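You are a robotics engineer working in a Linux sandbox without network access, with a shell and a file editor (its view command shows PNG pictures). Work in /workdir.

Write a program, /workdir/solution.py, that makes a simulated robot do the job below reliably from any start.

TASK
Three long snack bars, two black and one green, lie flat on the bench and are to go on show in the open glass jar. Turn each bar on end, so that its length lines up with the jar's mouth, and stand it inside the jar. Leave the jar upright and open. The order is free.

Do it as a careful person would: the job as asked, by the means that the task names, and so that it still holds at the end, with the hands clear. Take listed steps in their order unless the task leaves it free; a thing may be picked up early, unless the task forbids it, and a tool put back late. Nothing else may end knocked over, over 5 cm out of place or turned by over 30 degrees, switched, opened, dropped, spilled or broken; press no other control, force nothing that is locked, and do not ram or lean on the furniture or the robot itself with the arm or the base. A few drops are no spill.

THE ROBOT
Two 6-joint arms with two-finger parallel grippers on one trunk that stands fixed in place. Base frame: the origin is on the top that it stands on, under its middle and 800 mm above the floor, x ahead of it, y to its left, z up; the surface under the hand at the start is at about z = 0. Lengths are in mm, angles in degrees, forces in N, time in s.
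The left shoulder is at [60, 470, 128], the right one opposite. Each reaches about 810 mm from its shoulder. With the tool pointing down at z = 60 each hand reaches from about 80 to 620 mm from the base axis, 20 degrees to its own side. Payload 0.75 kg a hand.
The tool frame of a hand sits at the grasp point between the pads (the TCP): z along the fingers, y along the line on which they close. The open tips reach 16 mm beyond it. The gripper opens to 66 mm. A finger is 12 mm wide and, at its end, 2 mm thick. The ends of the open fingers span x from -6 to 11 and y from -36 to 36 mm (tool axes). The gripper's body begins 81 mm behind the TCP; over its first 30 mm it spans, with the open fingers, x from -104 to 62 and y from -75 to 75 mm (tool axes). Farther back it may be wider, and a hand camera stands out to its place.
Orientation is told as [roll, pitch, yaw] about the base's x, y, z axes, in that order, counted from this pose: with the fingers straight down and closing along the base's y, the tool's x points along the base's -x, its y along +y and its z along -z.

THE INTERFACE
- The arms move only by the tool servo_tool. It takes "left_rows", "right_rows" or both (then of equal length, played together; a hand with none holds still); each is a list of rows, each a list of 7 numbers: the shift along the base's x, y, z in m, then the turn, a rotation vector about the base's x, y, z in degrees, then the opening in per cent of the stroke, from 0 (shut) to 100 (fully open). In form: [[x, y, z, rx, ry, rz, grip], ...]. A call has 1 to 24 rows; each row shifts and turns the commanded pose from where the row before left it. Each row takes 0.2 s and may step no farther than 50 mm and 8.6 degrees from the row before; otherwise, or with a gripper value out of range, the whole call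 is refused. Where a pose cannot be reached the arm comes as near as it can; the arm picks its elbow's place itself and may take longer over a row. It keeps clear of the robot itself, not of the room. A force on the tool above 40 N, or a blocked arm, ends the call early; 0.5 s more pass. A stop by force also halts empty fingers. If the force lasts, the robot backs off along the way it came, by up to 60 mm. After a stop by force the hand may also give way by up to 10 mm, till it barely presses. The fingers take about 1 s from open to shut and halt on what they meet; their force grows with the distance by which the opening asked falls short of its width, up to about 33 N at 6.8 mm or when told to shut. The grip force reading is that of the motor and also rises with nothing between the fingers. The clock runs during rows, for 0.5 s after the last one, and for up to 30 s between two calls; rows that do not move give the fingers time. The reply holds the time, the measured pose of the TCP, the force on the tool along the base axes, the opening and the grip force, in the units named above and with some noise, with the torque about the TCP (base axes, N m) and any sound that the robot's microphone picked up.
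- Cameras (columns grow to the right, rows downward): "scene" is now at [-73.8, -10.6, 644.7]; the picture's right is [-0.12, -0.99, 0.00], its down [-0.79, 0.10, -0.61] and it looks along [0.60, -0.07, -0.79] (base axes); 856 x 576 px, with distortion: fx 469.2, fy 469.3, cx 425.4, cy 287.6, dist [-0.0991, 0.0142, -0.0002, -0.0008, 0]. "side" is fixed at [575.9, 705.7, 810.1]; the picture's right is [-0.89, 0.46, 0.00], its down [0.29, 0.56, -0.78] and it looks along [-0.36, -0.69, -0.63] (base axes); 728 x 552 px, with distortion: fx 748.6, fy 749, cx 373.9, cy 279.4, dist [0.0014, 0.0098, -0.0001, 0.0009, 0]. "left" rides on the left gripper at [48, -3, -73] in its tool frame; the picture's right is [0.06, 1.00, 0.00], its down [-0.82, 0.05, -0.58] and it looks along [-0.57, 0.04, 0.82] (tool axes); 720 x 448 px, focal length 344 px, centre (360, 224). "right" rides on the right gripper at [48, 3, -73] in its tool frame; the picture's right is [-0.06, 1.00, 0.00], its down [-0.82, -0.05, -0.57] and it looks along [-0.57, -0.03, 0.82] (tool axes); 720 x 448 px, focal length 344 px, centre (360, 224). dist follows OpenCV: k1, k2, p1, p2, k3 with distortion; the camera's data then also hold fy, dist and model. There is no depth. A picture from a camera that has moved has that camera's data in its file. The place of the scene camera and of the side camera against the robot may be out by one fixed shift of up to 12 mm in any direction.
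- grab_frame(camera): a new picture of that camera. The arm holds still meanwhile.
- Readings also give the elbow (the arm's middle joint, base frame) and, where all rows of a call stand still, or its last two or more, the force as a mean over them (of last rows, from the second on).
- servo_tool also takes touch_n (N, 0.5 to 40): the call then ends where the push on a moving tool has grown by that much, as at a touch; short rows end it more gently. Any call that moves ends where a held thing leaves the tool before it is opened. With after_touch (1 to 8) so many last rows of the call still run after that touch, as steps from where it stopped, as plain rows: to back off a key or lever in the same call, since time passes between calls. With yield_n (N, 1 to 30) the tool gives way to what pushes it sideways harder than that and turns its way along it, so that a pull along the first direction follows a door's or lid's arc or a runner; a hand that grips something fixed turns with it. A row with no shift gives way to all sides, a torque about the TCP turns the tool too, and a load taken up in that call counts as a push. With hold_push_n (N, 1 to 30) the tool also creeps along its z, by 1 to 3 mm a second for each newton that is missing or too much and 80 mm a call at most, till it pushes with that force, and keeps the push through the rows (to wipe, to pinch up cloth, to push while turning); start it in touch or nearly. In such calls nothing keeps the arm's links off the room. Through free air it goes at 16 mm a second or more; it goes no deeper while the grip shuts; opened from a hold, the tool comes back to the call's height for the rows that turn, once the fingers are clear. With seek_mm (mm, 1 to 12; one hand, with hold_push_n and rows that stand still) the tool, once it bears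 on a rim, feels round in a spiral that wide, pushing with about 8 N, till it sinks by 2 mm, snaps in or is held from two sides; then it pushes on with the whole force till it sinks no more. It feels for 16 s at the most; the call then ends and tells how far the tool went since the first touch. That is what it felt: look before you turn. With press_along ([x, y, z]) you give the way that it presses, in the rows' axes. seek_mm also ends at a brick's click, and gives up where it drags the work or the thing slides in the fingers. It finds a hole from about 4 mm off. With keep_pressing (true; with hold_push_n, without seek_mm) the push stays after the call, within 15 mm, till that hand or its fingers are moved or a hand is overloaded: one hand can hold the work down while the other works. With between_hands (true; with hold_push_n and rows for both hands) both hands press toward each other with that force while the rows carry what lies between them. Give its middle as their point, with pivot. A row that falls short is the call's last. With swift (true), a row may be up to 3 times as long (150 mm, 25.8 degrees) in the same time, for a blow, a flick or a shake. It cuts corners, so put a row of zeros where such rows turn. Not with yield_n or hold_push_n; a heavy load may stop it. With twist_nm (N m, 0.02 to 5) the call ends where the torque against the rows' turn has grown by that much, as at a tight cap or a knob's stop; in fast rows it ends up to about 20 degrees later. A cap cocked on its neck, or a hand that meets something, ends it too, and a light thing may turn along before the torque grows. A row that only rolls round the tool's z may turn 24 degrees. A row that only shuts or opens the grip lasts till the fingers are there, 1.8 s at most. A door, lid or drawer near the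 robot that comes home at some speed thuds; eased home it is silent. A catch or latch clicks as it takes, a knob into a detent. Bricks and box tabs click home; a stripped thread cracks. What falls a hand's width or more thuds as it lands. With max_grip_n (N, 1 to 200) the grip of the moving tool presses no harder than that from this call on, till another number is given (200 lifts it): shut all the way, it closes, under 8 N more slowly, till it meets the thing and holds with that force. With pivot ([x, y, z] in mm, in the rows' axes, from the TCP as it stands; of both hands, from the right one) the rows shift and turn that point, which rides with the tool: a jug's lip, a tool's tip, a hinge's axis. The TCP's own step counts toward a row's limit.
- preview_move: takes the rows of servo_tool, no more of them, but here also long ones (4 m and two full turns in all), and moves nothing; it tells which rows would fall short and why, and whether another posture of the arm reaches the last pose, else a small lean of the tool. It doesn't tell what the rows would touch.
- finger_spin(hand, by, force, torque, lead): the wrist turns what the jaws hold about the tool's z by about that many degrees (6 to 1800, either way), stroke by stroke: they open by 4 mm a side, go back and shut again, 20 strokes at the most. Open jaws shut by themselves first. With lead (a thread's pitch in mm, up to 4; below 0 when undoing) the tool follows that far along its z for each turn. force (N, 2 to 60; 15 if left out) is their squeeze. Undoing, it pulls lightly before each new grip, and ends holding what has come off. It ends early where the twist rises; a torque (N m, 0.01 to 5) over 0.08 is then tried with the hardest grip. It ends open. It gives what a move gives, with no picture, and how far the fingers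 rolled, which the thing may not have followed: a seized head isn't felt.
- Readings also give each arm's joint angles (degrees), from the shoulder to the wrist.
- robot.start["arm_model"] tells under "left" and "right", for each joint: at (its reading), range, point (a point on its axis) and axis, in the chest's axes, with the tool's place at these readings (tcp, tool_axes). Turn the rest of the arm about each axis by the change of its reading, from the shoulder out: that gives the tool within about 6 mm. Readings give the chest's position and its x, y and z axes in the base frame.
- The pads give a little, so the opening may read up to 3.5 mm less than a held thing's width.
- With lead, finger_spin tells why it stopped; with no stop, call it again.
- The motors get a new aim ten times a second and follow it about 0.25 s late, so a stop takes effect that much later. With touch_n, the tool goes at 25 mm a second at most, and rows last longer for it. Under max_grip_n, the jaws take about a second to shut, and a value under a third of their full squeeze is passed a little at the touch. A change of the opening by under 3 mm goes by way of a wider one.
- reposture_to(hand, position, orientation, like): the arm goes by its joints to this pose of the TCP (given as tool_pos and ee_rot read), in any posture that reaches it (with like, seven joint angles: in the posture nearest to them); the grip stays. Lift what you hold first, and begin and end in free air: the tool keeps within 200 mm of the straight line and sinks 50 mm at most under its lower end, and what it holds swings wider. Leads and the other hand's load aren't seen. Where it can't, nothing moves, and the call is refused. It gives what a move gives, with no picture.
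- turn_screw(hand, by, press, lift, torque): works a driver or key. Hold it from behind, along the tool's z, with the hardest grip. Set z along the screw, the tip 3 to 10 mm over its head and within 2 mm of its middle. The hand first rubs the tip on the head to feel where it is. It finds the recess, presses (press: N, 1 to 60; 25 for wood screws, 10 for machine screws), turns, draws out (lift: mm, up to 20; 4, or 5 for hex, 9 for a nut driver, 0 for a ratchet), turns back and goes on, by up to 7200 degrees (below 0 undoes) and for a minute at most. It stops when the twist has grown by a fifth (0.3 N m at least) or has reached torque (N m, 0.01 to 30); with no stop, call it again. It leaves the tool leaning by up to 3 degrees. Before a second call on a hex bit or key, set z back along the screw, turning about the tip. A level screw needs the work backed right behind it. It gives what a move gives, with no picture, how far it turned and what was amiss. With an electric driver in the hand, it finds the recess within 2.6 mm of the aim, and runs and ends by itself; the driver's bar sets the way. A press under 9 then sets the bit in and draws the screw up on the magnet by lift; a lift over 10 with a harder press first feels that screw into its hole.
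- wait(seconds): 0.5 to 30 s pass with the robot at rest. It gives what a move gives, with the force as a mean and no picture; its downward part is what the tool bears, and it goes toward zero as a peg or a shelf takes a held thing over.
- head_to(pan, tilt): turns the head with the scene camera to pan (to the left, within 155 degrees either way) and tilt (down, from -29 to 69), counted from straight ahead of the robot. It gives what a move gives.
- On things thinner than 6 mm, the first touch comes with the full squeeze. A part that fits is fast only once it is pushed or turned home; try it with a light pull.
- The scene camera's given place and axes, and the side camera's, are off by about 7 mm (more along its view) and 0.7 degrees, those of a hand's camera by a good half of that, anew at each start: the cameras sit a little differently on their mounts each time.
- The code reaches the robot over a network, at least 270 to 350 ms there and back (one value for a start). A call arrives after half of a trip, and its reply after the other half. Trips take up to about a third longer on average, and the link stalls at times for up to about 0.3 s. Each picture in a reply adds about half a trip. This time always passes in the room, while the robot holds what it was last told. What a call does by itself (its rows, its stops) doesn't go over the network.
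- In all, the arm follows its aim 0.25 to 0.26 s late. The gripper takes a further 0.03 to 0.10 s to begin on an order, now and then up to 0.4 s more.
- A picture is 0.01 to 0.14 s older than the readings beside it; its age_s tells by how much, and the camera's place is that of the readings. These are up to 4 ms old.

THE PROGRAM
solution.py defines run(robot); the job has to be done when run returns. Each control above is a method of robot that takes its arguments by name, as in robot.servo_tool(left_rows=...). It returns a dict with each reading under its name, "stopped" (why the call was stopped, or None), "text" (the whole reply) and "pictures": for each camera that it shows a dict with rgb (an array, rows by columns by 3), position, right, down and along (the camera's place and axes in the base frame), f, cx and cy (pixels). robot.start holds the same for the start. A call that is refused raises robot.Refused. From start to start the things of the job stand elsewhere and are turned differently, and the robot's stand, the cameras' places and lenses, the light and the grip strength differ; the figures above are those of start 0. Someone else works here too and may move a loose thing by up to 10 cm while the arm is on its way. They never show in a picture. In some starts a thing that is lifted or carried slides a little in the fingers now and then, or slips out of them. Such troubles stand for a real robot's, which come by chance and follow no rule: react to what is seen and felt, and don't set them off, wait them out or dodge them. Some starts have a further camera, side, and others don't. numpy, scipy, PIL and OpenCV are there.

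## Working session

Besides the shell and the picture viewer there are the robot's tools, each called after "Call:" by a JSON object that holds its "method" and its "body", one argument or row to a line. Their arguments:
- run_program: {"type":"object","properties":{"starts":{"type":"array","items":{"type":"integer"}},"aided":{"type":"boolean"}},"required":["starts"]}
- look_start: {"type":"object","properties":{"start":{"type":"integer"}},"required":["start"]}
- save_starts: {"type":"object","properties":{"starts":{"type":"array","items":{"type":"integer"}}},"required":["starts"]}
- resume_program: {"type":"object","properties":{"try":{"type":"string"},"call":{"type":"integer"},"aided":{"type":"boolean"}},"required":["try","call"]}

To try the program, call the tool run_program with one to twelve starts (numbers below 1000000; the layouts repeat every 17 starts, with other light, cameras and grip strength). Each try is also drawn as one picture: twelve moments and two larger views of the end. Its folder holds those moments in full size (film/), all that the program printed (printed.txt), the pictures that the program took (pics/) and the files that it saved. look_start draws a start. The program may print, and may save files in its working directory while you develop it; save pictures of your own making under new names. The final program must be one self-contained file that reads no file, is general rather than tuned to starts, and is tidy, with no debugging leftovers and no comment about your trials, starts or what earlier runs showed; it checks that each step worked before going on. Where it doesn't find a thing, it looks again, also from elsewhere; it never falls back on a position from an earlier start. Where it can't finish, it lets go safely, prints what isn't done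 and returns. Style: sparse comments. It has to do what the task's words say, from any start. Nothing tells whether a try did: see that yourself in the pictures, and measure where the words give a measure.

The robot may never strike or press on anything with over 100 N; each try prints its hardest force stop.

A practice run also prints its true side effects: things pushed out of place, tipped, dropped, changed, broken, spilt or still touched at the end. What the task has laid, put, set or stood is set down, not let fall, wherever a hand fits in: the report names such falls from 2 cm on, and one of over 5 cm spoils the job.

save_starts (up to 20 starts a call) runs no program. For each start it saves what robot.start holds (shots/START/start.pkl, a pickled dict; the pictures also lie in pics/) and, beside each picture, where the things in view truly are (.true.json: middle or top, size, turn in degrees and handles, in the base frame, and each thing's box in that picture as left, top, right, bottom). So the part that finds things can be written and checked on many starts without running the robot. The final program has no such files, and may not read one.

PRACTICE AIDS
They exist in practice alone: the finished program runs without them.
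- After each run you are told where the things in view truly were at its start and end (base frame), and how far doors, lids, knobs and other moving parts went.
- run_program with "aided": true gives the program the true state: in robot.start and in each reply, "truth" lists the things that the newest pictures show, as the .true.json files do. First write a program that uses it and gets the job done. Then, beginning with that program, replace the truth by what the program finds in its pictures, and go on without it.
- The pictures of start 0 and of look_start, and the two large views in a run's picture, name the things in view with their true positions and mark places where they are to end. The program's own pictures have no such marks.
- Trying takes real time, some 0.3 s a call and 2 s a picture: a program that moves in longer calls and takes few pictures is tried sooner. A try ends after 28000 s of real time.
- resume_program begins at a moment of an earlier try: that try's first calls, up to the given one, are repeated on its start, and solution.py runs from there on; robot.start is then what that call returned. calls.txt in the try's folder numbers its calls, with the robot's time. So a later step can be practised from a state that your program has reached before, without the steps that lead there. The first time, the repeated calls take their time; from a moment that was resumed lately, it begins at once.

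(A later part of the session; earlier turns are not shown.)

```bash
cd /workdir && sed -n 850,1270p solution.py
```

```text
    def aim(self, way, i, mouth):
        """Where the mouth will seem to be from pose i of a way into the jar, and that pose."""
        pos, hand = placed(way, mouth, self.lean)
        # The lean is mostly an error of the wrist, which turns the view but not the path.
        drift = 0.65 * (np.eye(3) - self.lean) @ (pos[i] - self.pos)
        return mouth + drift, pos[i] + drift, hand[i]

    def fingers_in(self, view):
        """Mask of the fingers in a picture of this hand's camera."""
        finger = np.array([[x * (6 + 0.4 * depth), self.width / 2 + y * (2 + 0.6 * depth), -depth]
                           for x in (-1, 1) for y in (0, 1) for depth in (0, 65)])
        return np.any([view.cover(place(finger * (1, s, 1), self.pos, self.axes), 8) for s in (-1, 1)], 0)


# ---------------------------------------------------------------- the job

HEAD_POSES = [(0, 62), (-25, 55), (25, 55)]
ROUNDS = 30


class Job:
    def __init__(self, robot):
        self.robot = robot
        self.arms = {side: Arm(robot, side) for side in SIGN}
        self.room = Room(np.where((GRID[..., 0] > 520) | (np.abs(GRID[..., 1]) > 640), 450, 170))
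        self.heights = self.stack = self.head = self.eye = self.trying = None
        self.scene_fix = np.zeros(4)
        self.inside, self.failed = [], []
        self.shares = Counter()  # what the jar last showed of each colour
        self.upright = False
        self.squeeze = 0  # how far the hand may reach into the margin round low things

    def missing(self):
        return list((WANTED - Counter(self.inside)).elements())

    def holder(self):
        return next((arm for arm in self.arms.values() if arm.grasp), None)

    def failures(self, side, what, centre, direction):
        """How often this arm has failed at this very move."""
        count = np.zeros(np.broadcast_shapes(centre.shape, direction.shape)[:-1])
        for old_side, old_what, old_centre, old_direction in self.failed:
            if old_side == side and old_what == what:
                count += (norm(centre - old_centre) < 20) & (norm(direction - old_direction) < 0.3)
        return count

    def park(self):
        for arm in self.arms.values():
            over_jar = self.room.jar is not None and norm(flat(arm.pos - self.room.jar)) < JAR_OUT
            height = JAR_TOP + 135 if over_jar else 130
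            if arm.pos[2] < height - 20:
                arm.go(flat(arm.pos) + height * UP, step=20)
            if np.abs(arm.joints - HOME).max() > 12:
                arm.travel(self.room, HOME)

    # ------------------------------------------------------------ looking

    def scene(self, pan, tilt):
        if (pan, tilt) != self.head:
            self.robot.head_to(pan=pan, tilt=tilt)
            self.head = pan, tilt
        view = View(self.robot.grab_frame(camera='scene')['pictures']['scene'])
        fix, quality = fit_scene_camera(view)
        if quality > 0.6:
            self.scene_fix = fix
        view.pos, view.axes = view.pos + self.scene_fix[:3], view.axes @ turn(2, self.scene_fix[3]).T
        self.eye = view.pos
        return view

    def bars_in(self, view, jar, hidden=False):
        """The bars on the bench; a poor likeness will do for a missing one where the bench was bare."""
        glassy = view.cover(jar_points(jar), 3).astype(np.float32)
        bars = []
        for rating, bar in find_bars(view, hidden):
            if self.inside and sample(glassy, view.project(bar_points(bar))).mean() > 0.6:
                continue
            lacking = self.missing().count(bar.colour) > [other.colour for other in bars].count(bar.colour)
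            new = self.heights is not None and not self.heights[cell_of(bar.centre)]
            if rating > 0.7 or rating > 0.5 and lacking and new:
                bars.append(bar)
        return bars

    def survey(self):
        """Finds the jar and, if it stands, the bars on the bench and the room that is left round them."""
        for head in HEAD_POSES * 2:
            view = self.scene(*head)
            jar, quality = find_jar(view, self.room.jar)
            self.upright = quality > 0.5
            if self.upright:
                break
        else:
            return
        bars = self.bars_in(view, jar)
        heights = height_map(view, jar, bars, bool(self.inside))
        if self.heights is None:
            self.heights = heights
        heights = np.maximum(heights, self.heights)
        shrunk = ndimage.grey_erosion(heights, footprint=disc(self.squeeze / CELL))
        self.room = Room(np.where(heights > 75, heights, shrunk), jar, bars)

    def look_over(self, target):
        """The bars that a hand's camera finds round a place on the bench."""
        poses = placed(overview(), flat(target), turn(2, AZIMUTHS))
        merit = np.array([np.minimum(self.room.margin(side, poses, 25), 10) for side in SIGN])
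        if merit.max() < 0:
            return []
        j, k = np.unravel_index((merit - np.abs(wrap(AZIMUTHS)) / 50 - 99 * (merit < 0)).argmax(), merit.shape)
        arm = list(self.arms.values())[j]
        arm.grip(STROKE)
        arm.travel(self.room, inverse(arm.side, poses.pos[k, 0], poses.axes[k, 0]))
        view = arm.look()
        bars = self.bars_in(view, self.room.jar, arm.fingers_in(view))
        self.park()
        return bars

    def search(self):
        """Looks for bars with the head turned, then with the hands: behind the jar and all over the bench."""
        jar = self.room.jar
        for head in HEAD_POSES[1:]:
            bars = self.bars_in(self.scene(*head), jar)
            if bars:
                return bars
        targets = [(x, y, 0) for y in (150, -150, 420, -420) for x in (200, 420)]
        for target in np.array([jar + 130 * unit(flat(jar - self.eye)), *targets]):
            bars = self.look_over(target)
            if bars:
                return self.look_over(bars[0].centre) or bars
        return []

    # ------------------------------------------------------------ choosing

    def entries(self):
        """For each arm and each direction of the stack: what it costs to go in so, and the extra tilt."""
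        count = min(len(self.inside), 2)
        costs = {}
        for side in SIGN:
            margin = np.array([np.min([way_in_margin(self.room, side, AZIMUTHS, k, extra) for k in range(count, 3)], 0)
                               for extra in STEEP])
            cost = np.where(margin > 0, np.array(STEEP)[:, None] / 3 + np.maximum(12 - margin, 0) / 2, np.inf)
            cost += 20 * self.failures(side, 'stand', self.room.jar, heading(AZIMUTHS))
            if self.inside:
                cost += (wrap(AZIMUTHS - self.stack) / 5) ** 2
            costs[side] = cost.min(0), np.take(STEEP, cost.argmin(0))
        return costs

    def choose(self):
        """Bars with the arm that is to stand them and their axes for a pinch where they lie, the best first."""
        room, entries = self.room, self.entries()
        pinches, cost = {}, np.zeros((len(room.bars), 2, len(AZIMUTHS)))
        for (i, bar), (j, side) in itertools.product(enumerate(room.bars), enumerate(SIGN)):
            axes = flipped(bar)
            margin = PINCH.margin(room, side, bar.centre, axes, bar)
            failures = self.failures(side, PINCH, bar.centre, axes[..., 0])
            price = np.where((margin > 0) & (failures < 2), np.maximum(8 - margin, 0) + 10 * failures, np.inf)
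            pinches[i, j] = axes[price.argmin()] if price.min() < 20 else None
            cost[i, j] = entries[side][0] + min(price.min(), 20)
        if not self.inside:
            self.stack = AZIMUTHS[cost.min(1).sum(0).argmin()]
            cost += (wrap(AZIMUTHS - self.stack) / 5) ** 2
        cost = cost.min(2)
        order = sorted(np.ndindex(cost.shape), key=lambda ij: cost[ij])
        return [(room.bars[i], list(SIGN)[j], pinches[i, j]) for i, j in order if np.isfinite(cost[i, j])]

    def spots_for(self, side, bar):
        """Free places in plain view from which this arm can pinch a bar, and how good they are."""
        centres, axes = staging_spots()
        body = place(np.outer(np.linspace(-55, 55, 5), EX), centres, axes)
        gap = self.room.distance(body, [bar]).min(-1) - 40
        sight = np.min([self.room.distance(body + t * (self.eye - body), [bar]) for t in (0.1, 0.17, 0.24)], (0, -1))
        free = (gap > 0) & (sight > 10) & (self.failures(side, PINCH, centres, axes[..., 0]) == 0)
        centres, axes = centres[free], axes[free]
        margin = np.minimum(np.minimum(PINCH.margin(self.room, side, centres, axes, bar), gap[free]), 25)
        good = margin > min(8, margin.max(initial=0) / 2)
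        return centres[good], axes[good], margin[good]

    def best_spot(self, side, grasp, spots, bar, start, start_axes):
        """The merit, middle and axes of the spot that is best reached with this hold."""
        centres, axes, merit = spots
        if not len(centres):
            return None
        centres, axes, merit = np.tile(centres, (2, 1)), np.concatenate([axes, axes @ turn(2, 180)]), np.tile(merit, 2)
        margin = grasp.level().margin(self.room, side, centres, axes, bar)
        spin = np.abs(wrap(azimuth(axes[..., 0]) - azimuth(start_axes[:, 0])))
        merit = merit + np.minimum(margin, 15) - norm(centres - start) / 25 - spin / 30
        merit[(margin < 2) | (self.failures(side, 'lay', centres, axes[..., 0]) > 0)] = -np.inf
        k = merit.argmax()
        return (merit[k], centres[k], axes[k]) if np.isfinite(merit[k]) else None

    def plan_shift(self, bar, to_side):
        """How to move a bar to where an arm can pinch it: the arm, its grasp and the bar's axes and goal."""
        spots = self.spots_for(to_side, bar)
        plans = []
        for side in SIGN:
            grasps = []
            for grasp in LIFTS:
                for axes, margin in zip(flipped(bar), grasp.margin(self.room, side, bar.centre, flipped(bar), bar)):
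                    if margin > 0 and not self.failures(side, grasp, bar.centre, axes[:, 0]):
                        grasps.append((1.5 * min(margin, 12) - grasp.cost, grasp, axes))
            for merit, grasp, axes in sorted(grasps, key=lambda g: -g[0])[:4]:
                spot = self.best_spot(side, grasp, spots, bar, bar.centre, axes)
                if spot:
                    plans.append((merit + spot[0], side, grasp, axes, spot[1:]))
        return max(plans, key=lambda plan: plan[0])[1:] if plans else None

    def plan_drag(self, bar):
        """How to slide a hemmed-in bar into the open: the arm, its touch, the bar's axes and the shift."""
        shifts = np.concatenate([length * ring(16) for length in (45, 90)])
        gaps = self.room.distance(bar_outline(bar) + np.linspace(0, shifts, 7)[..., None, :], [bar])
        shifts = shifts[(gaps >= np.minimum(gaps[0], 12) - 1).all((0, 2))]
        if not len(shifts):
            return None
        ends = bar.centre + shifts
        room_after = np.max([grasp.margin(self.room, side, ends, axes, bar)
                             for grasp in LIFTS if grasp.cost < 3 for side in SIGN for axes in flipped(bar)], 0)
        merit = 2 * np.clip(room_after, 0, 25) - norm(ends - 280 * EX) / 10 - norm(shifts) / 20
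        plans = []
        for side, grasp, axes in itertools.product(SIGN, DRAGS, flipped(bar)):
            margin = grasp.margin_down(self.room, side, bar.centre, axes, bar)
            if margin > 0 and not self.failures(side, grasp, bar.centre, axes[:, 0]):
                margin = np.minimum(margin, grasp.margin_up(self.room, side, ends, axes, bar))
                plans += [(merit[k] + 1.5 * min(margin[k], 12) - grasp.cost, side, grasp, axes, shifts[k])
                          for k in np.flatnonzero(margin > 0)]
        return max(plans, key=lambda plan: plan[0])[1:] if plans else None

    # ------------------------------------------------------------ handling

    def sight_bar(self, arm, bar, end_on):
        """Where the hand's camera has the bar, and how well it fits."""
        view = arm.look()
        seen, quality = fit_bar(view, bar, [46, 46, 28, 8, 9, 13], FROM_BEHIND if end_on else FROM_ABOVE, 60000)
        if end_on:
            return seen, quality
        if quality < 0.5:
            raised = bar._replace(centre=bar.centre + 7 * UP)
            fits = [fit_bar(view, raised, [40, 40, 12, 0, 0, 20], outline, 20000) for outline in ROLLED]
            seen, quality = max(fits, key=lambda fit: fit[1])
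            seen = seen._replace(centre=seen.centre - 7 * UP)
        return seen._replace(axes=turn(2, azimuth(seen.axes[:, 0]))), quality

    def reach(self, arm, bar, axes, grasp):
        """Looks at a bar from close by and brings the fingers to it."""
        self.trying = arm.side, grasp, bar.centre, axes[:, 0]
        planned, hand = placed(grasp.poses, bar.centre, axes)
        arm.bar = bar._replace(axes=axes)
        arm.grip(STROKE)
        arm.travel(self.room, inverse(arm.side, planned[0], hand[0]))
        arm.settle(planned[1], hand[1], 8, 20)
        seen, quality = self.sight_bar(arm, arm.bar, grasp.end_on)
        pos, hand = placed(grasp.poses, seen.centre, seen.axes)
        # An offset that shows a second time is the arm's own error.
        if quality < 0.5 or norm(pos[3] - planned[3]) > (42 if self.failures(*self.trying) else 30):
            raise Trouble(f'the {bar.colour} bar is not seen where it was')
        if grasp.opening < STROKE:
            arm.grip(grasp.opening)
        arm.settle(pos[2], hand[2], 4)
        if grasp.end_on:
            seen, quality = fit_bar(arm.look(), seen, [9, 9, 7, 4, 5, 5], FROM_BEHIND, 8000)
            if quality < 0.5:
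                raise Trouble(f'the {bar.colour} bar is not seen where it was')
            arm.settle(placed(grasp.poses, seen.centre, seen.axes).pos[3], hand[3], 2.5, 8)
        else:
            arm.touch_down(pos[3], hand[3], 8)

    def drag(self, arm, bar, axes, grasp, shift):
        """Slides a bar over the bench with the shut fingers on its back."""
        self.reach(arm, bar, axes, grasp)
        self.failed.append(self.trying)  # counts only if the bar is found in the same place again
        arm.send(np.zeros((8, 6)), hold_push_n=4)
        arm.go(arm.pos + shift, step=4, hold_push_n=4, press_along=[0, 0, -1])
        arm.go(arm.pos + 110 * UP, step=20)

    def take(self, arm, bar, axes, grasp):
        """Grips a bar and lifts it."""
        self.reach(arm, bar, axes, grasp)
        arm.grip(0)
        if not arm.holds(grasp):
            arm.go(arm.pos + 14 * UP)
            arm.grip(grasp.opening)
            raise Trouble(f'the fingers missed the {bar.colour} bar')
        arm.grasp = grasp
        self.room.bars = [other for other in self.room.bars if other is not bar]
        if self.room.distance(bar_outline(bar)).min() < 15:  # a lid may overhang it
            arm.go(arm.pos + grasp.way_out(self.room, arm.side, bar.centre, axes), step=8)
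        arm.go(arm.pos + 110 * UP, step=20)
        arm.check_hold()

    def lay(self, arm, centre, axes):
        """Sets the held bar down; one that stands on its edge is then nudged from both sides to tip it flat."""
        self.trying = arm.side, 'lay', centre, axes[:, 0]
        grasp = arm.grasp.level()
        pos, hand = placed(grasp.poses, centre, axes)
        arm.travel(self.room, inverse(arm.side, pos[3] + 110 * UP, hand[3]))
        arm.settle(pos[3] + 50 * UP, hand[3], 6, 20)
        arm.touch_down(pos[3], hand[3], 14)
        on_edge = arm.width < BAR_WIDTH - 3
        arm.grip(40 if on_edge else 56)
        if on_edge:
            start = arm.pos + 15 * UP
            for push in (0, 26, -26, -14):
                arm.settle(start + push * axes[:, 1], hand[3], 3, 6)
        arm.go(arm.pos + 120 * UP)

    def put_down(self, arm):
        """Lays the held bar where it can be taken anew, or else back where it was."""
        entries = self.entries()
        for side in sorted(SIGN, key=lambda side: entries[side][0].min()):
            spot = self.best_spot(arm.side, arm.grasp, self.spots_for(side, None), None, arm.bar.centre, arm.bar.axes)
            if spot:
                return self.lay(arm, *spot[1:])
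        self.lay(arm, arm.bar.centre, arm.bar.axes)

    def stand(self, arm):
        """Brings the pinched bar over the jar and stands it inside."""
        cost, extra = self.entries()[arm.side]
        k = (cost + (wrap(AZIMUTHS - self.stack) / 5) ** 2).argmin()
        if not np.isfinite(cost[k]):
            return self.put_down(arm)
        self.trying = arm.side, 'stand', self.room.jar, heading(AZIMUTHS[k])
        slot, mouth, axes = min(len(self.inside), 2), self.room.jar + JAR_TOP * UP, turn(2, AZIMUTHS[k])
        pos, hand = placed(way_in(slot, extra[k]), mouth, axes)
        arm.travel(self.room, inverse(arm.side, pos[0], hand[0]))
        arm.settle(pos[0], hand[0], 10, 20)
        view = arm.look()
        droop = fit_droop(view, arm.pos + arm.axes @ PINCH.load.pos, arm.axes @ PINCH.load.axes)
        return self.lower(arm, placed(way_in(slot, extra[k], droop), np.zeros(3), axes), arm.sight_jar(view, mouth, 34))

    def lower(self, arm, way, mouth):
        """Lowers the bar into the jar by sight, lets go and sees that it is in."""
        try:
            for i, within, step, span in ((1, 4, 20, 22), (2, 4, 10, 15), (3, 2.5, 10, 15)):
                for _ in range(2):
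                    expected, pos, hand = arm.aim(way, i, mouth)
                    arm.settle(pos, hand, within, step)
                    mouth = arm.sight_jar(arm.look(), expected, span)
                    if norm(mouth - expected) < 12:
                        break
            mouth, pos, hand = arm.aim(way, 4, mouth)
            arm.go(0.4 * arm.pos + 0.6 * pos, hand, 8)
            arm.go(pos, hand, 5)
        except Trouble as trouble:
            if arm.grasp:
                raise
            print(trouble)
        # After a slip, only a gain in its colour shows that the bar has come down inside.
        colour = arm.bar.colour
        least = 0.02 + (0 if arm.grasp else self.shares[colour])
        self.inside.append(colour)
        arm.let_go()
        for i, step, opening in ((3, 10, arm.opening), (1, 25, BAR_WIDTH + 5), (0, 25, STROKE)):
            if i == 0 or arm.pos[2] < mouth[2] + way.pos[i, 2]:
                mouth, pos, hand = arm.aim(way, i, mouth)
                arm.opening = opening
                arm.go(pos, hand, step)
        view = arm.look()
        self.shares = contents(view, fit_rim(view, mouth, arm.lean, 15)[0], arm.lean)
        if self.shares[colour] < least:
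            self.inside.pop()
            raise Trouble(f'the {colour} bar is not to be seen in the jar')

    def fetch(self):
        """Stands a bar in the jar, or moves one to where it can be pinched."""
        for bar, side, axes in self.choose():
            if axes is not None:
                self.take(self.arms[side], bar, axes, PINCH)
                return self.stand(self.arms[side])
            plan = self.plan_shift(bar, side)
            if plan:
                side, grasp, axes, spot = plan
                self.take(self.arms[side], bar, axes, grasp)
                return self.lay(self.arms[side], *spot)
        for bar in self.room.bars:
            plan = self.plan_drag(bar)
            if plan:
                side, grasp, axes, shift = plan
                return self.drag(self.arms[side], bar, axes, grasp, shift)
        self.squeeze += 6
        raise Trouble('no way was found to take a bar')

    def step(self):
        """Takes stock and makes the next move; returns True when none is left."""
        self.park()
        self.survey()
        if not self.upright:
            return True
        arm = self.holder()
        if arm:
            return self.stand(arm) if arm.grasp is PINCH else self.put_down(arm)
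        if self.missing() and not self.room.bars:
            self.room.bars = self.search()
        if not self.room.bars or self.squeeze > 12:
            return True
        return self.fetch()

    def leave(self):
        """Puts back what is still held and clears the hands away."""
        arm = self.holder()
        if arm:
            self.lay(arm, arm.bar.centre, arm.bar.axes)
        self.park()
        return True

    def repeat(self, move, rounds):
        for _ in range(rounds):
            self.trying = None
            try:
                if move():
                    return
            except (Trouble, self.robot.Refused) as trouble:
                print(trouble)
                if self.trying:
                    self.failed.append(self.trying)


def run(robot):
    job = Job(robot)
    job.repeat(job.step, ROUNDS)
    job.repeat(job.leave, 3)
    if job.missing():
        print('Not done: these bars are not in the jar:', ', '.join(job.missing()))
    if not job.upright:
        print('Not done: the jar was not seen standing upright.')
```

View /workdir/runs/049_start2060/film.png

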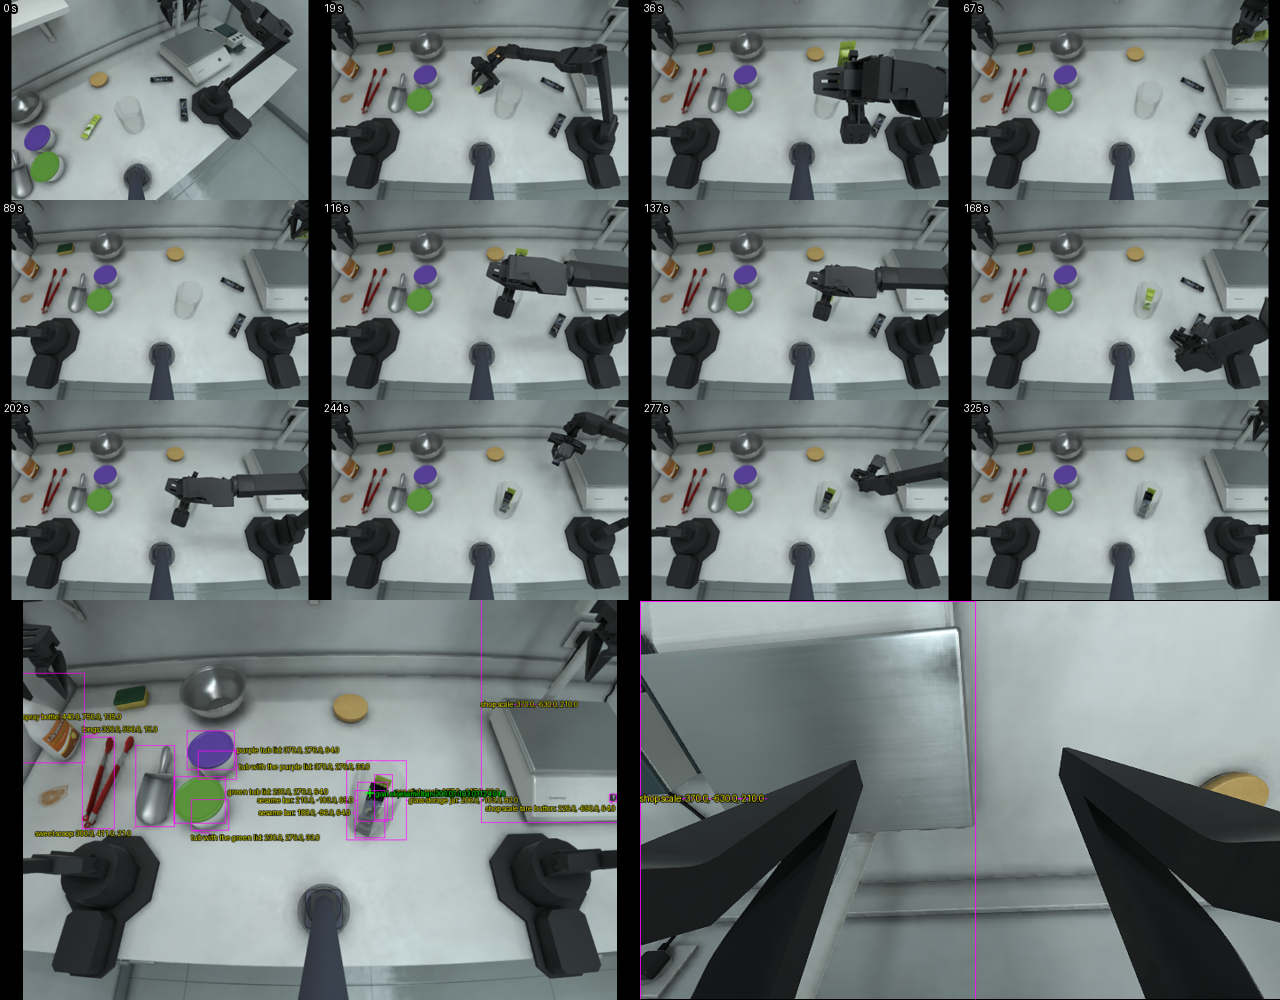

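```bash
cd /workdir && ls runs/049_start2060 runs/049_start2060/pics; cut -c1-150 runs/049_start2060/calls.txt | head -220
```

```text
runs/049_start2060:
calls.txt
film
film.png
pics
printed.txt
solution.py

runs/049_start2060/pics:
000_left.json
000_left.png
000_right.json
000_right.png
000_scene.json
000_scene.png
000_side.json
000_side.png
003_scene.json
003_scene.png
009_right.json
009_right.png
014_right.json
014_right.png
025_right.json
025_right.png
029_scene.json
029_scene.png
034_right.json
034_right.png
038_scene.json
038_scene.png
043_right.json
043_right.png
047_scene.json
047_scene.png
052_right.json
052_right.png
056_right.json
056_right.png
058_right.json
058_right.png
061_right.json
061_right.png
067_right.json
067_right.png
081_right.json
081_right.png
085_scene.json
085_scene.png
090_right.json
090_right.png
093_right.json
093_right.png
104_right.json
104_right.png
106_right.json
106_right.png
109_right.json
109_right.png
112_right.json
112_right.png
120_right.json
120_right.png
124_scene.json
124_scene.png
128_right.json
128_right.png
146_scene.json
146_scene.png
150_right.json
150_right.png
152_right.json
152_right.png
162_right.json
162_right.png
165_right.json
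165_right.png
168_right.json
168_right.png
170_right.json
170_right.png
178_right.json
178_right.png
181_scene.json
181_scene.png
1 1.1 s servo_tool
2 2.9 s head_to
3 3.2 s grab_frame
4 8.3 s servo_tool
5 13.6 s servo_tool
6 15.2 s servo_tool
7 15.6 s grab_frame
8 19.0 s servo_tool
9 20.0 s servo_tool
10 21.0 s servo_tool
11 21.3 s grab_frame
12 23.2 s servo_tool
13 24.4 s servo_tool
14 25.5 s servo_tool
15 27.9 s servo_tool
16 30.0 s servo_tool
17 34.7 s servo_tool
18 35.9 s servo_tool
19 36.2 s grab_frame
20 43.9 s servo_tool
21 45.6 s servo_tool
22 45.9 s grab_frame
23 55.4 s servo_tool
24 57.9 s servo_tool
25 58.9 s servo_tool
26 59.3 s grab_frame
27 66.7 s servo_tool
28 69.1 s servo_tool
29 69.4 s grab_frame
30 78.6 s servo_tool
31 80.2 s servo_tool
32 81.3 s servo_tool
33 81.6 s grab_frame
34 89.4 s servo_tool
35 91.0 s servo_tool
36 91.3 s grab_frame
37 101.0 s servo_tool
38 102.0 s servo_tool
39 103.0 s servo_tool
40 103.3 s grab_frame
41 107.3 s servo_tool
42 108.3 s servo_tool
43 108.6 s grab_frame
44 111.3 s servo_tool
45 111.6 s grab_frame
46 116.0 s servo_tool
47 116.3 s grab_frame
48 119.5 s servo_tool
49 120.6 s servo_tool
50 121.6 s servo_tool
51 122.6 s servo_tool
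52 123.0 s grab_frame
53 125.8 s servo_tool
54 127.6 s servo_tool
55 129.3 s servo_tool
56 131.2 s servo_tool
57 132.4 s servo_tool
58 133.6 s servo_tool
59 134.7 s servo_tool
60 135.7 s servo_tool
61 137.3 s servo_tool
62 139.4 s servo_tool
63 140.8 s servo_tool
64 141.1 s grab_frame
65 148.2 s servo_tool
66 149.2 s servo_tool
67 149.6 s grab_frame
68 154.6 s servo_tool
69 158.7 s servo_tool
70 160.5 s servo_tool
71 160.8 s grab_frame
72 163.7 s servo_tool
73 164.8 s servo_tool
74 165.1 s grab_frame
75 167.0 s servo_tool
76 168.1 s servo_tool
77 170.5 s servo_tool
78 172.5 s servo_tool
79 178.5 s servo_tool
80 180.6 s servo_tool
81 181.6 s servo_tool
82 182.6 s servo_tool
83 183.0 s grab_frame
84 186.3 s servo_tool
85 186.7 s grab_frame
86 190.5 s servo_tool
87 190.8 s grab_frame
88 194.2 s servo_tool
89 195.2 s servo_tool
90 195.5 s grab_frame
91 198.2 s servo_tool
92 200.1 s servo_tool
93 202.5 s servo_tool
94 204.1 s servo_tool
95 206.2 s servo_tool
96 207.4 s servo_tool
97 207.7 s grab_frame
98 214.5 s servo_tool
99 215.6 s servo_tool
100 215.9 s grab_frame
101 221.5 s servo_tool
102 224.2 s servo_tool
103 226.1 s servo_tool
104 226.4 s grab_frame
105 229.3 s servo_tool
106 230.3 s servo_tool
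107 231.6 s servo_tool
108 235.9 s servo_tool
109 238.4 s servo_tool
110 240.4 s servo_tool
111 244.3 s servo_tool
112 246.0 s servo_tool
113 247.6 s servo_tool
114 252.2 s servo_tool
115 253.6 s servo_tool
116 255.5 s servo_tool
117 256.7 s servo_tool
118 262.3 s servo_tool
119 262.7 s grab_frame
120 267.6 s servo_tool
121 271.4 s servo_tool
122 273.2 s servo_tool
123 273.5 s grab_frame
124 276.3 s servo_tool
125 276.6 s grab_frame
126 278.6 s servo_tool
127 281.0 s servo_tool
128 283.1 s servo_tool
129 288.8 s servo_tool
130 290.8 s servo_tool
131 291.9 s servo_tool
132 292.9 s servo_tool
133 293.2 s grab_frame
134 296.6 s servo_tool
135 297.7 s servo_tool
136 298.0 s grab_frame
137 301.8 s servo_tool
138 302.8 s servo_tool
139 303.1 s grab_frame
140 306.0 s servo_tool
141 306.3 s grab_frame
142 308.9 s servo_tool
143 310.1 s servo_tool
144 311.6 s servo_tool
145 313.3 s servo_tool
146 315.1 s servo_tool
147 316.4 s servo_tool
148 316.7 s grab_frame
149 323.4 s servo_tool
150 324.5 s servo_tool
151 324.8 s grab_frame
```

```bash
cd /workdir && python3 -c "
from PIL import Image
n=['025','034','043','052']
im=Image.new('RGB',(1440,896))
for i,k in enumerate(n):
    im.paste(Image.open(f'runs/049_start2060/pics/{k}_right.png'),(720*(i%2),448*(i//2)))
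im.save('dev/look2060.png')
"; for d in runs/048_* runs/049_*; do echo "== $d"; cmp $d/solution.py solution.py; cat $d/printed.txt; done
```

```text
== runs/048_start2047
== runs/048_start2048
the right arm stopped: stopped in row 6 (right hand): the held thing left the tool; the commanded pose is now the measured one
the right arm stopped: stopped in row 6 (right hand): the held thing left the tool; the commanded pose is now the measured one
the right arm stopped: stopped in row 6 (right hand): the held thing left the tool; the commanded pose is now the measured one
the right arm stopped: stopped in row 6 (right hand): the held thing left the tool; the commanded pose is now the measured one
the fingers missed the black bar
== runs/048_start2049
== runs/048_start2050
== runs/048_start2051
the right arm stopped: stopped in row 6 (right hand): the held thing left the tool; the commanded pose is now the measured one
== runs/048_start2052
the right arm stopped: stopped in row 6 (right hand): the held thing left the tool; the commanded pose is now the measured one
the right arm stopped: stopped in row 6 (right hand): the held thing left the tool; the commanded pose is now the measured one
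the right arm stopped: stopped in row 6 (right hand): the held thing left the tool; the commanded pose is now the measured one
== runs/048_start2053
== runs/048_start2054
the black bar is not seen where it was
== runs/048_start2055
the black bar is not seen where it was
the right arm stopped: stopped in row 1 (right hand): the held thing left the tool; the commanded pose is now the measured one
the black bar is not seen where it was
== runs/048_start2056
the green bar is not seen where it was
the left arm stopped: stopped in row 1 (left hand): the held thing left the tool; the commanded pose is now the measured one
== runs/049_start2057
the black bar is not seen where it was
== runs/049_start2058
the black bar is not seen where it was
== runs/049_start2059
== runs/049_start2060
the jar is not seen where it was
the jar is not seen where it was
the jar is not seen where it was
== runs/049_start2061
the left arm stopped: stopped in row 6 (left hand): the held thing left the tool; the commanded pose is now the measured one
== runs/049_start2062
== runs/049_start2063
== runs/049_start2064
== runs/049_start2065
== runs/049_start2066
```

View /workdir/dev/look2060.png

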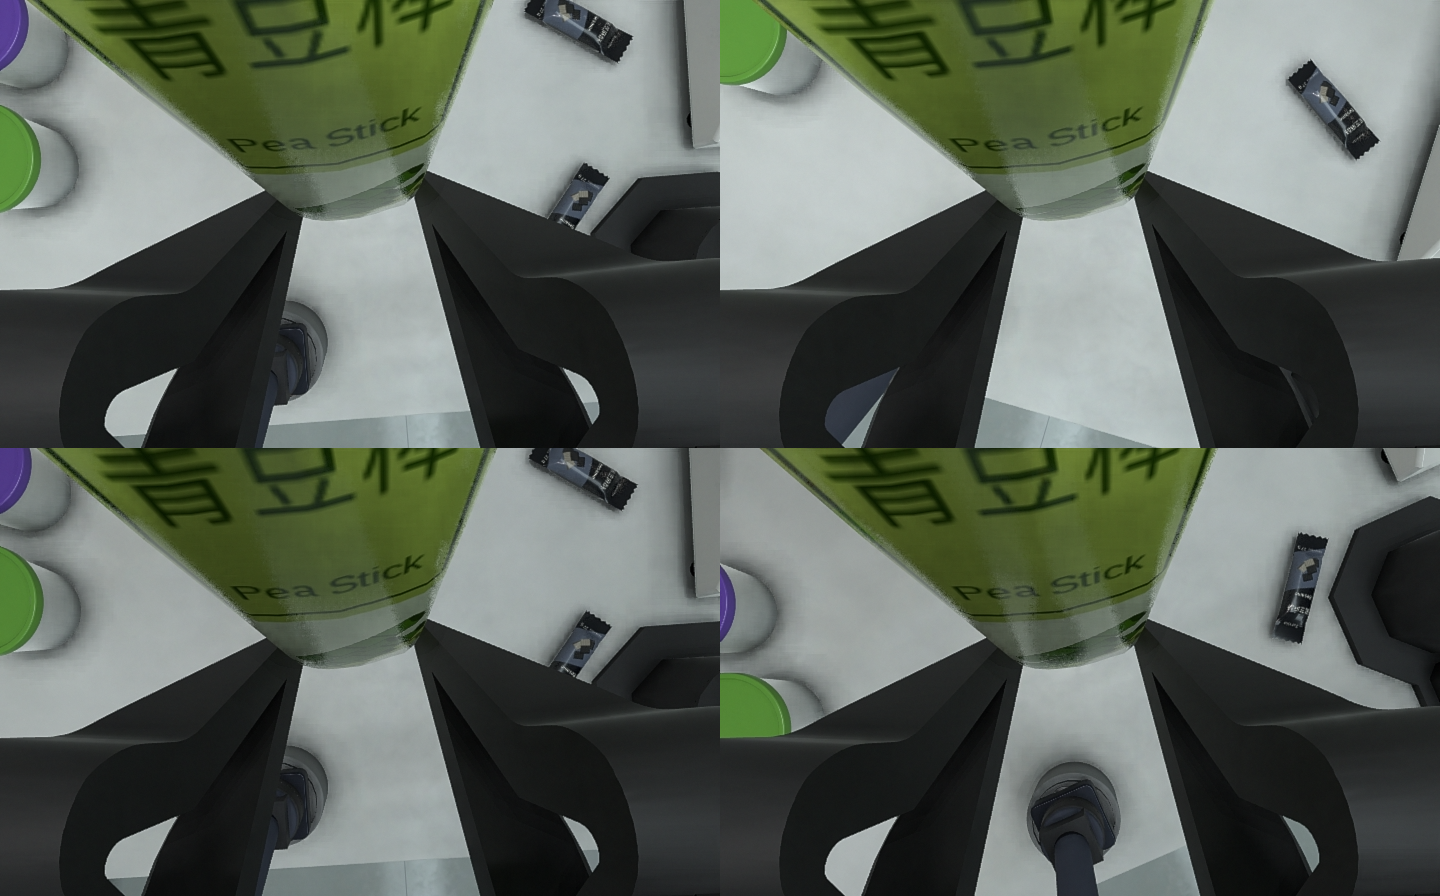

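```bash
cd /workdir && python3 -c "
from PIL import Image
n=['009','014','056','058','061','067','081','104','106']
im=Image.new('RGB',(1620,1008))
for i,k in enumerate(n):
    im.paste(Image.open(f'runs/049_start2060/pics/{k}_right.png').resize((540,336)),(540*(i%3),336*(i//3)))
im.save('dev/look2060b.png')
"; ls runs/049_start2060/film dev; cat dev/build.sh
```

```text
dev:
a_probe.py
build.sh
calls.py
cand_v4.py
ds.py
e1.py
e2.py
e3.py
e4.py
e5.py
e6.py
e_depth.py
e_drag.py
e_edge.py
e_probe.py
e_replay.py
e_res2.py
e_search.py
fake.py
final_v1.py
final_v2.py
final_v3.py
final_v4.py
final_v5.py
hang.py
hang2.py
kin.py
land.sh
last.sh
lg.sh
lib0.py
logs.py
look2060.png
look2060b.png
main.py
main_old.py
mk_replay.py
mont.py
p0_head.py
p1_vis.py
p2_scene.py
p3_plan.py
p4_job.py
pic.py
probe.py
spy.py
t.py
t2.log
t2.py
t3.log
t_2002.py
t_bar.py
t_chk.py
t_chk2.py
t_delta.py
t_drift.py
t_end.py
t_end2.py
t_end3.py
t_false.py
t_false2.py
t_hang.py
t_hang2.py
t_hold.py
t_land.py
t_land2.py
t_lean.py
t_lean2.py
t_lean3.py
t_moved.py
t_moved2.py
t_moved3.py
t_moved4.py
t_moved5.py
t_one.py
t_over.py
t_pitch.py
t_rel.py
t_rel2.py
t_rim.py
t_rim2.py
t_rim3.py
t_rim4.py
t_rim5.py
t_roll.py
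t_scan.py
t_self.py
t_slip.py
t_terms.py
t_tub.py
tl.py
v_all.py
v_bar.py
v_edge.py
v_in.py
v_lean.py
v_prof.py
v_rim.py
z1.py

runs/049_start2060/film:
00_0s.png
01_19s.png
02_36s.png
03_67s.png
04_89s.png
05_116s.png
06_137s.png
07_168s.png
08_202s.png
09_244s.png
10_277s.png
11_325s.png
cd /workdir/dev; cat p0_head.py p1_vis.py p2_scene.py p3_plan.py p4_job.py > main.py
if [ "$1" = final ]; then cp main.py ../solution.py; else cat main.py spy.py $2 > ../solution.py; fi
```

View /workdir/dev/look2060b.png

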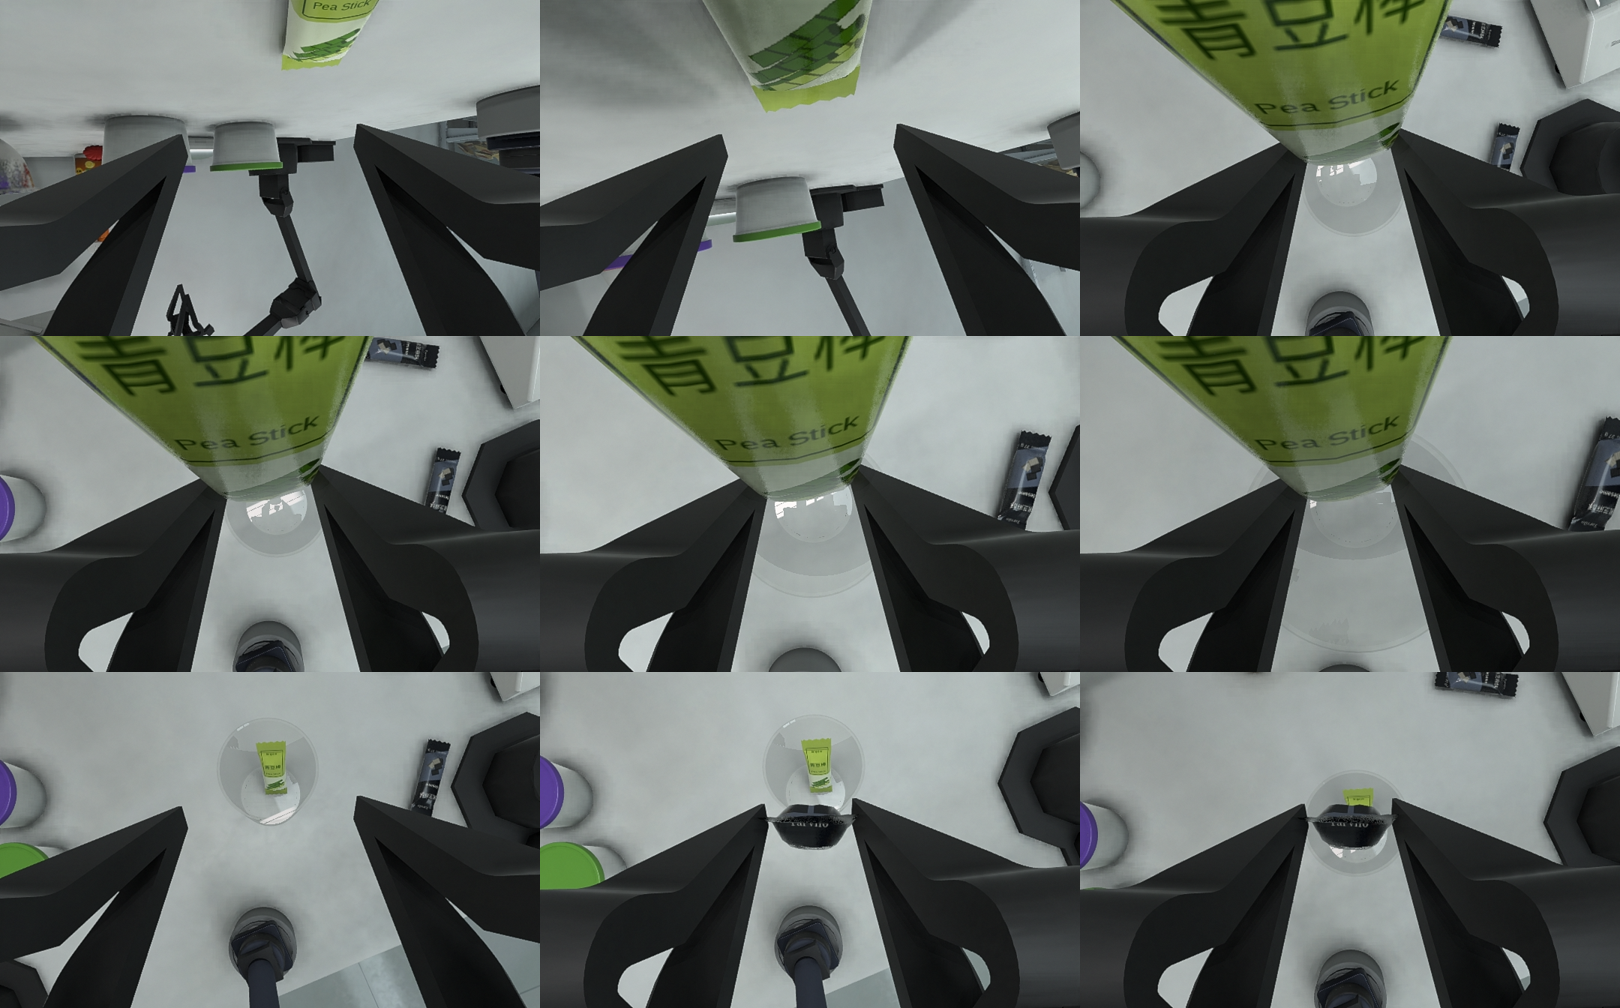

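```bash
cd /workdir; cat dev/spy.py; cat dev/t_hang2.py
```

```text
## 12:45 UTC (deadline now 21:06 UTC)
final_v3 (retake of burnt-out pictures): 2017-2036 19/20. 2030 FAILED: jar tipped on withdrawal after bar 1
(fingers opened only to 34.9 of 39, jar touched), then find_jar took the green tub for the jar. dev/probe.py = resume probe.
12:58 cand_v4 = shallower slots (30/24/17), Arm.let_go ease-off, colourless+last in find_jar, stop if no jar; t_rel.py/t_rel2.py RUN = release width / jar motion
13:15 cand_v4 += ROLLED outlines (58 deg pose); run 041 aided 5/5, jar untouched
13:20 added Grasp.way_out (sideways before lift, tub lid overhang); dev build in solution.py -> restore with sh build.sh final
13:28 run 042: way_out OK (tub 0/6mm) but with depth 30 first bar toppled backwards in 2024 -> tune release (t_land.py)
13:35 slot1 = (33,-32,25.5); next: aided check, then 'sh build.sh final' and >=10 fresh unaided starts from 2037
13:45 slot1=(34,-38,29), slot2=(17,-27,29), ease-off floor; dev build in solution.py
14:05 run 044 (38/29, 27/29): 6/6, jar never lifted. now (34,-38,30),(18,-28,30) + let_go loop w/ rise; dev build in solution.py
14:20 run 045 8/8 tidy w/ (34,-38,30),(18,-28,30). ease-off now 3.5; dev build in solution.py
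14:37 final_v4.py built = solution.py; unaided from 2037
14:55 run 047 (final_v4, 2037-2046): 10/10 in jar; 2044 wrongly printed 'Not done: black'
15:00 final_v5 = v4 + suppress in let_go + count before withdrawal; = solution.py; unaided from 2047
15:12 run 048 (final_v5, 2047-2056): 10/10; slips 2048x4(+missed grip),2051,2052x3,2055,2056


# ================= development only
import builtins, pickle, time, traceback
LOG = []
_out = open('out.txt', 'w')
np.set_printoptions(suppress=True, precision=1, linewidth=200)
_print = builtins.print
def say(*a): _print(f'[{len(CALLS)}]', *a, file=_out, flush=True)
def print(*a): say('PRINT', *a); _print(*a)
CALLS = []
STATE = {}
def things(r): return [t for t in r.get('truth', []) if t['name'] in ('sesame bar', 'pea stick pack', 'glass storage jar')]
def brief(r): return [(t['name'][:3], [round(v) for v in t['centre']], round(t['yaw'] + 90) % 180, t.get('tilt')) for t in things(r)]
class Spy:
    def __init__(s, rb): s.rb = rb; s.start = rb.start; s.Refused = rb.Refused; s.n = 0
    def __getattr__(s, name):
        def f(**kw):
            r = getattr(s.rb, name)(**kw)
            slim = {k: v for k, v in r.items() if k not in ('pictures', 'text')}
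            slim['pictures'] = {c: {k: v for k, v in p.items() if k != 'rgb'} for c, p in r.get('pictures', {}).items()}
            CALLS.append((name, kw, slim))
            for c, p in r.get('pictures', {}).items():
                cv2.imwrite(f'my_{len(CALLS):03d}_{c}.png', p['rgb'][:, :, ::-1]); STATE['pic'] = len(CALLS); STATE['r'] = r
            if r.get('stopped'): say('STOP', 'touch' if 'as much as was asked' in r['stopped'] else r['stopped'])
            return r
        return f
def spy(obj, name, after=None, before=None):
    get = (lambda: obj[name]) if isinstance(obj, dict) else (lambda: getattr(obj, name))
    f = get()
    def g(*a, **k):
        if before: before(*a, **k)
        r = f(*a, **k)
        if after: after(r, *a, **k)
        return r
    if isinstance(obj, dict): obj[name] = g
    else: setattr(obj, name, g)
def _bar(r, view, bar, span, parts, tries=0):
    if tries == 1000: return
    end_on = parts is FROM_BEHIND
    b, q = r; LOG.append(('bar', STATE['pic'], view.pos, view.axes, tuple(bar), tuple(b), q, end_on))
    say('  fit_bar', (b.centre - bar.centre) @ bar.axes, rotvec(bar.axes.T @ b.axes), round(q, 2), *['ROLLED%d' % k for k, o in enumerate(ROLLED) if parts is o])
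def _jar(r, view, mouth, axes, span, tries=0):
    axes = axes @ turn(2, STATE['job'].stack)
    LOG.append(('jar', STATE['pic'], view.pos, view.axes, mouth, axes, (r[0], axes, r[1])))
    say('  fit_jar', (r[0] - mouth) @ axes, round(r[1], 2), injar(axes))
def injar(axes):
    T = things(STATE['r']); J = [t for t in T if t['name'].startswith('gl')]
    if not J: return ''
    J = flat(np.array(J[0]['centre'])); az = azimuth(axes[:, 0]); A = turn(2, az); STATE['axes'] = axes
    return [(((np.array(t['centre']) - J) @ A).round().astype(int).tolist(), round(wrap(t['yaw'] + 90 - az, 180)), t['tilt']) for t in T if not t['name'].startswith('gl') and norm(flat(t['centre'] - J)) < 100 and t['centre'][2] > 25]
def _survey(r, job):
    STATE['job'] = job
    say('SURVEY', job.room.jar, [(b.colour[0], *b.centre[:2].round().astype(int).tolist(), round(float(azimuth(b.axes[:, 0])) % 180)) for b in job.room.bars], 'inside', len(job.inside))
    if 'truth' in STATE['r']: say('  truth', brief(STATE['r']), injar(STATE['axes']) if 'axes' in STATE else '')
    LOG.append(('survey', STATE['pic'], job.room.jar, [tuple(b) for b in job.room.bars], job.heights.astype('f2'), job.scene_fix))
def _settle(r, arm, pos, axes, within, step=0):
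    F = CALLS[-1][2][arm.side + '_force']
    if norm(arm.pos - pos) > within or norm(np.array(F)) > 22: say('  settle', arm.pos - pos, rotvec(arm.axes @ axes.T), F)
def _grip(r, arm, opening):
    if 30 < opening < 42: say('  released from', injar(STATE['axes']) if 'axes' in STATE else '')
    if opening < 50: say('  grip', opening, arm.width, arm.pos, CALLS[-1][2][arm.side + '_force'])
G = globals()
spy(G, 'fit_bar', _bar); spy(G, 'fit_rim', _jar); spy(G, 'fit_lean', lambda r, *a: say('  lean', rotvec(r[0]), round(r[1], 2))); spy(G, 'contents', lambda r, *a: say('  contents', {k: round(float(v), 3) for k, v in r.items()})); spy(Job, 'survey', _survey); spy(Arm, 'settle', _settle); spy(Arm, 'grip', _grip)
spy(G, 'fit_droop', lambda r, *a: say('  droop', round(float(r), 1)))
spy(G, 'find_jar', lambda r, *a: say('  find_jar', r[0], round(r[1], 2)))
spy(G, 'find_bars', lambda r, v, h: say('  find_bars', [(round(float(q), 2), b.colour[0], b.centre[:2].round().tolist()) for q, b in r if q > .45]))
spy(Job, 'take', before=lambda job, arm, bar, A, g: say('TAKE', arm.side, bar.colour, bar.centre[:2].round(), round(float(azimuth(A[:, 0]))), *(() if g.end_on else (g.along, g.tilt, g.opening))))
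spy(Job, 'drag', before=lambda job, arm, bar, A, g, sh: say('DRAG', arm.side, bar.colour, bar.centre[:2].round(), round(float(azimuth(A[:, 0]))), g.along, g.tilt, rotvec(g.poses.axes[0] @ DOWN), sh))
spy(Job, 'lay', before=lambda job, arm, c, a: say('LAY', c, round(float(azimuth(a[:, 0])))))
spy(Job, 'stand', before=lambda job, arm: say('STAND', arm.side, job.stack))
_run = run
def run(robot):
    t = time.time()
    try: _run(Spy(robot))
    except Exception: say(traceback.format_exc()); raise
    finally:
        say('END real', round(time.time() - t), 'sim', [c[2]['time_s'] for c in CALLS if 'time_s' in c[2]][-1:])
        pickle.dump((CALLS, LOG), open('log.pkl', 'wb'))
from main import *
import pickle,sys
S=pickle.load(open('/tmp/hang.pkl','rb'))
def fit_hold(view):
    load=PINCH.load
    beside=place(np.array([[-32,y,z] for y in range(-8,9,2) for z in range(20,30,2)],float),*load)
    unlike=np.minimum(norm(view.rgb-np.median(sample(view.rgb,view.project(beside)),0)),CLIP)
    flank=mirrored(np.linspace([-32,16.3,1],[-32,11.7,8],8))
    back=np.linspace([32,-7,10],[32,7,10],8)
    pivot=PINCH.along*EX
    def pose(x):
        axes=load.axes@turn(2,x[...,3])@turn(1,x[...,2])@turn(0,x[...,4])
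        return load.pos+(pivot+x[...,:1]*EY+x[...,1:2]*UP)@load.axes.T-axes@pivot,axes
    def score(x):
        c,a=pose(x)
        return sum(w*rate(view.step(unlike,place(p,c,a),place(o,0*c,a)),CLIP*k) for w,k,p,o in ((.5,1,flank,mirrored(np.tile(unit(np.array([0,7,4.6])),(8,1)))),(.5,K,back,np.tile(UP,(8,1)))))
    return best_fit(score,np.zeros(5),[2,6,10,8,8],6000)
for CLIP,K in ((.2,1),(.35,1),(.6,.5)):
    R=[]
    for s in S:
        B=s['A3']@PINCH.load.axes; t=s['h'][3][1][2]; com=np.degrees(np.arctan2(-B[2,0],-B[0,0]))
        if t-com>12: t=180-t
        c=s['P3']+s['A3']@PINCH.load.pos
        x,q=fit_hold(s['view']); R.append((t-com,s['h'][3][1][0][0]-c[0],*x,q,s['colour']=='green'))
    R=np.array(R); np.set_printoptions(precision=2,suppress=True,linewidth=200)
    print(CLIP,'sd',R.std(0),'mean',R.mean(0),'qmin',np.sort(R[:,7])[:4])
    for k in (0,1):
        M=R[R[:,8]==k]
        for cols in ([4],[3,4]):
            X=np.c_[M[:,cols],np.ones(len(M))]; w=np.linalg.lstsq(X,M[:,0],rcond=None)[0]; print('  ',k,len(M),'sd0 %.1f'%M[:,0].std(),w,'res %.2f'%(M[:,0]-X@w).std())
    pickle.dump(R,open(f'/tmp/R{CLIP}.pkl','wb'))
```

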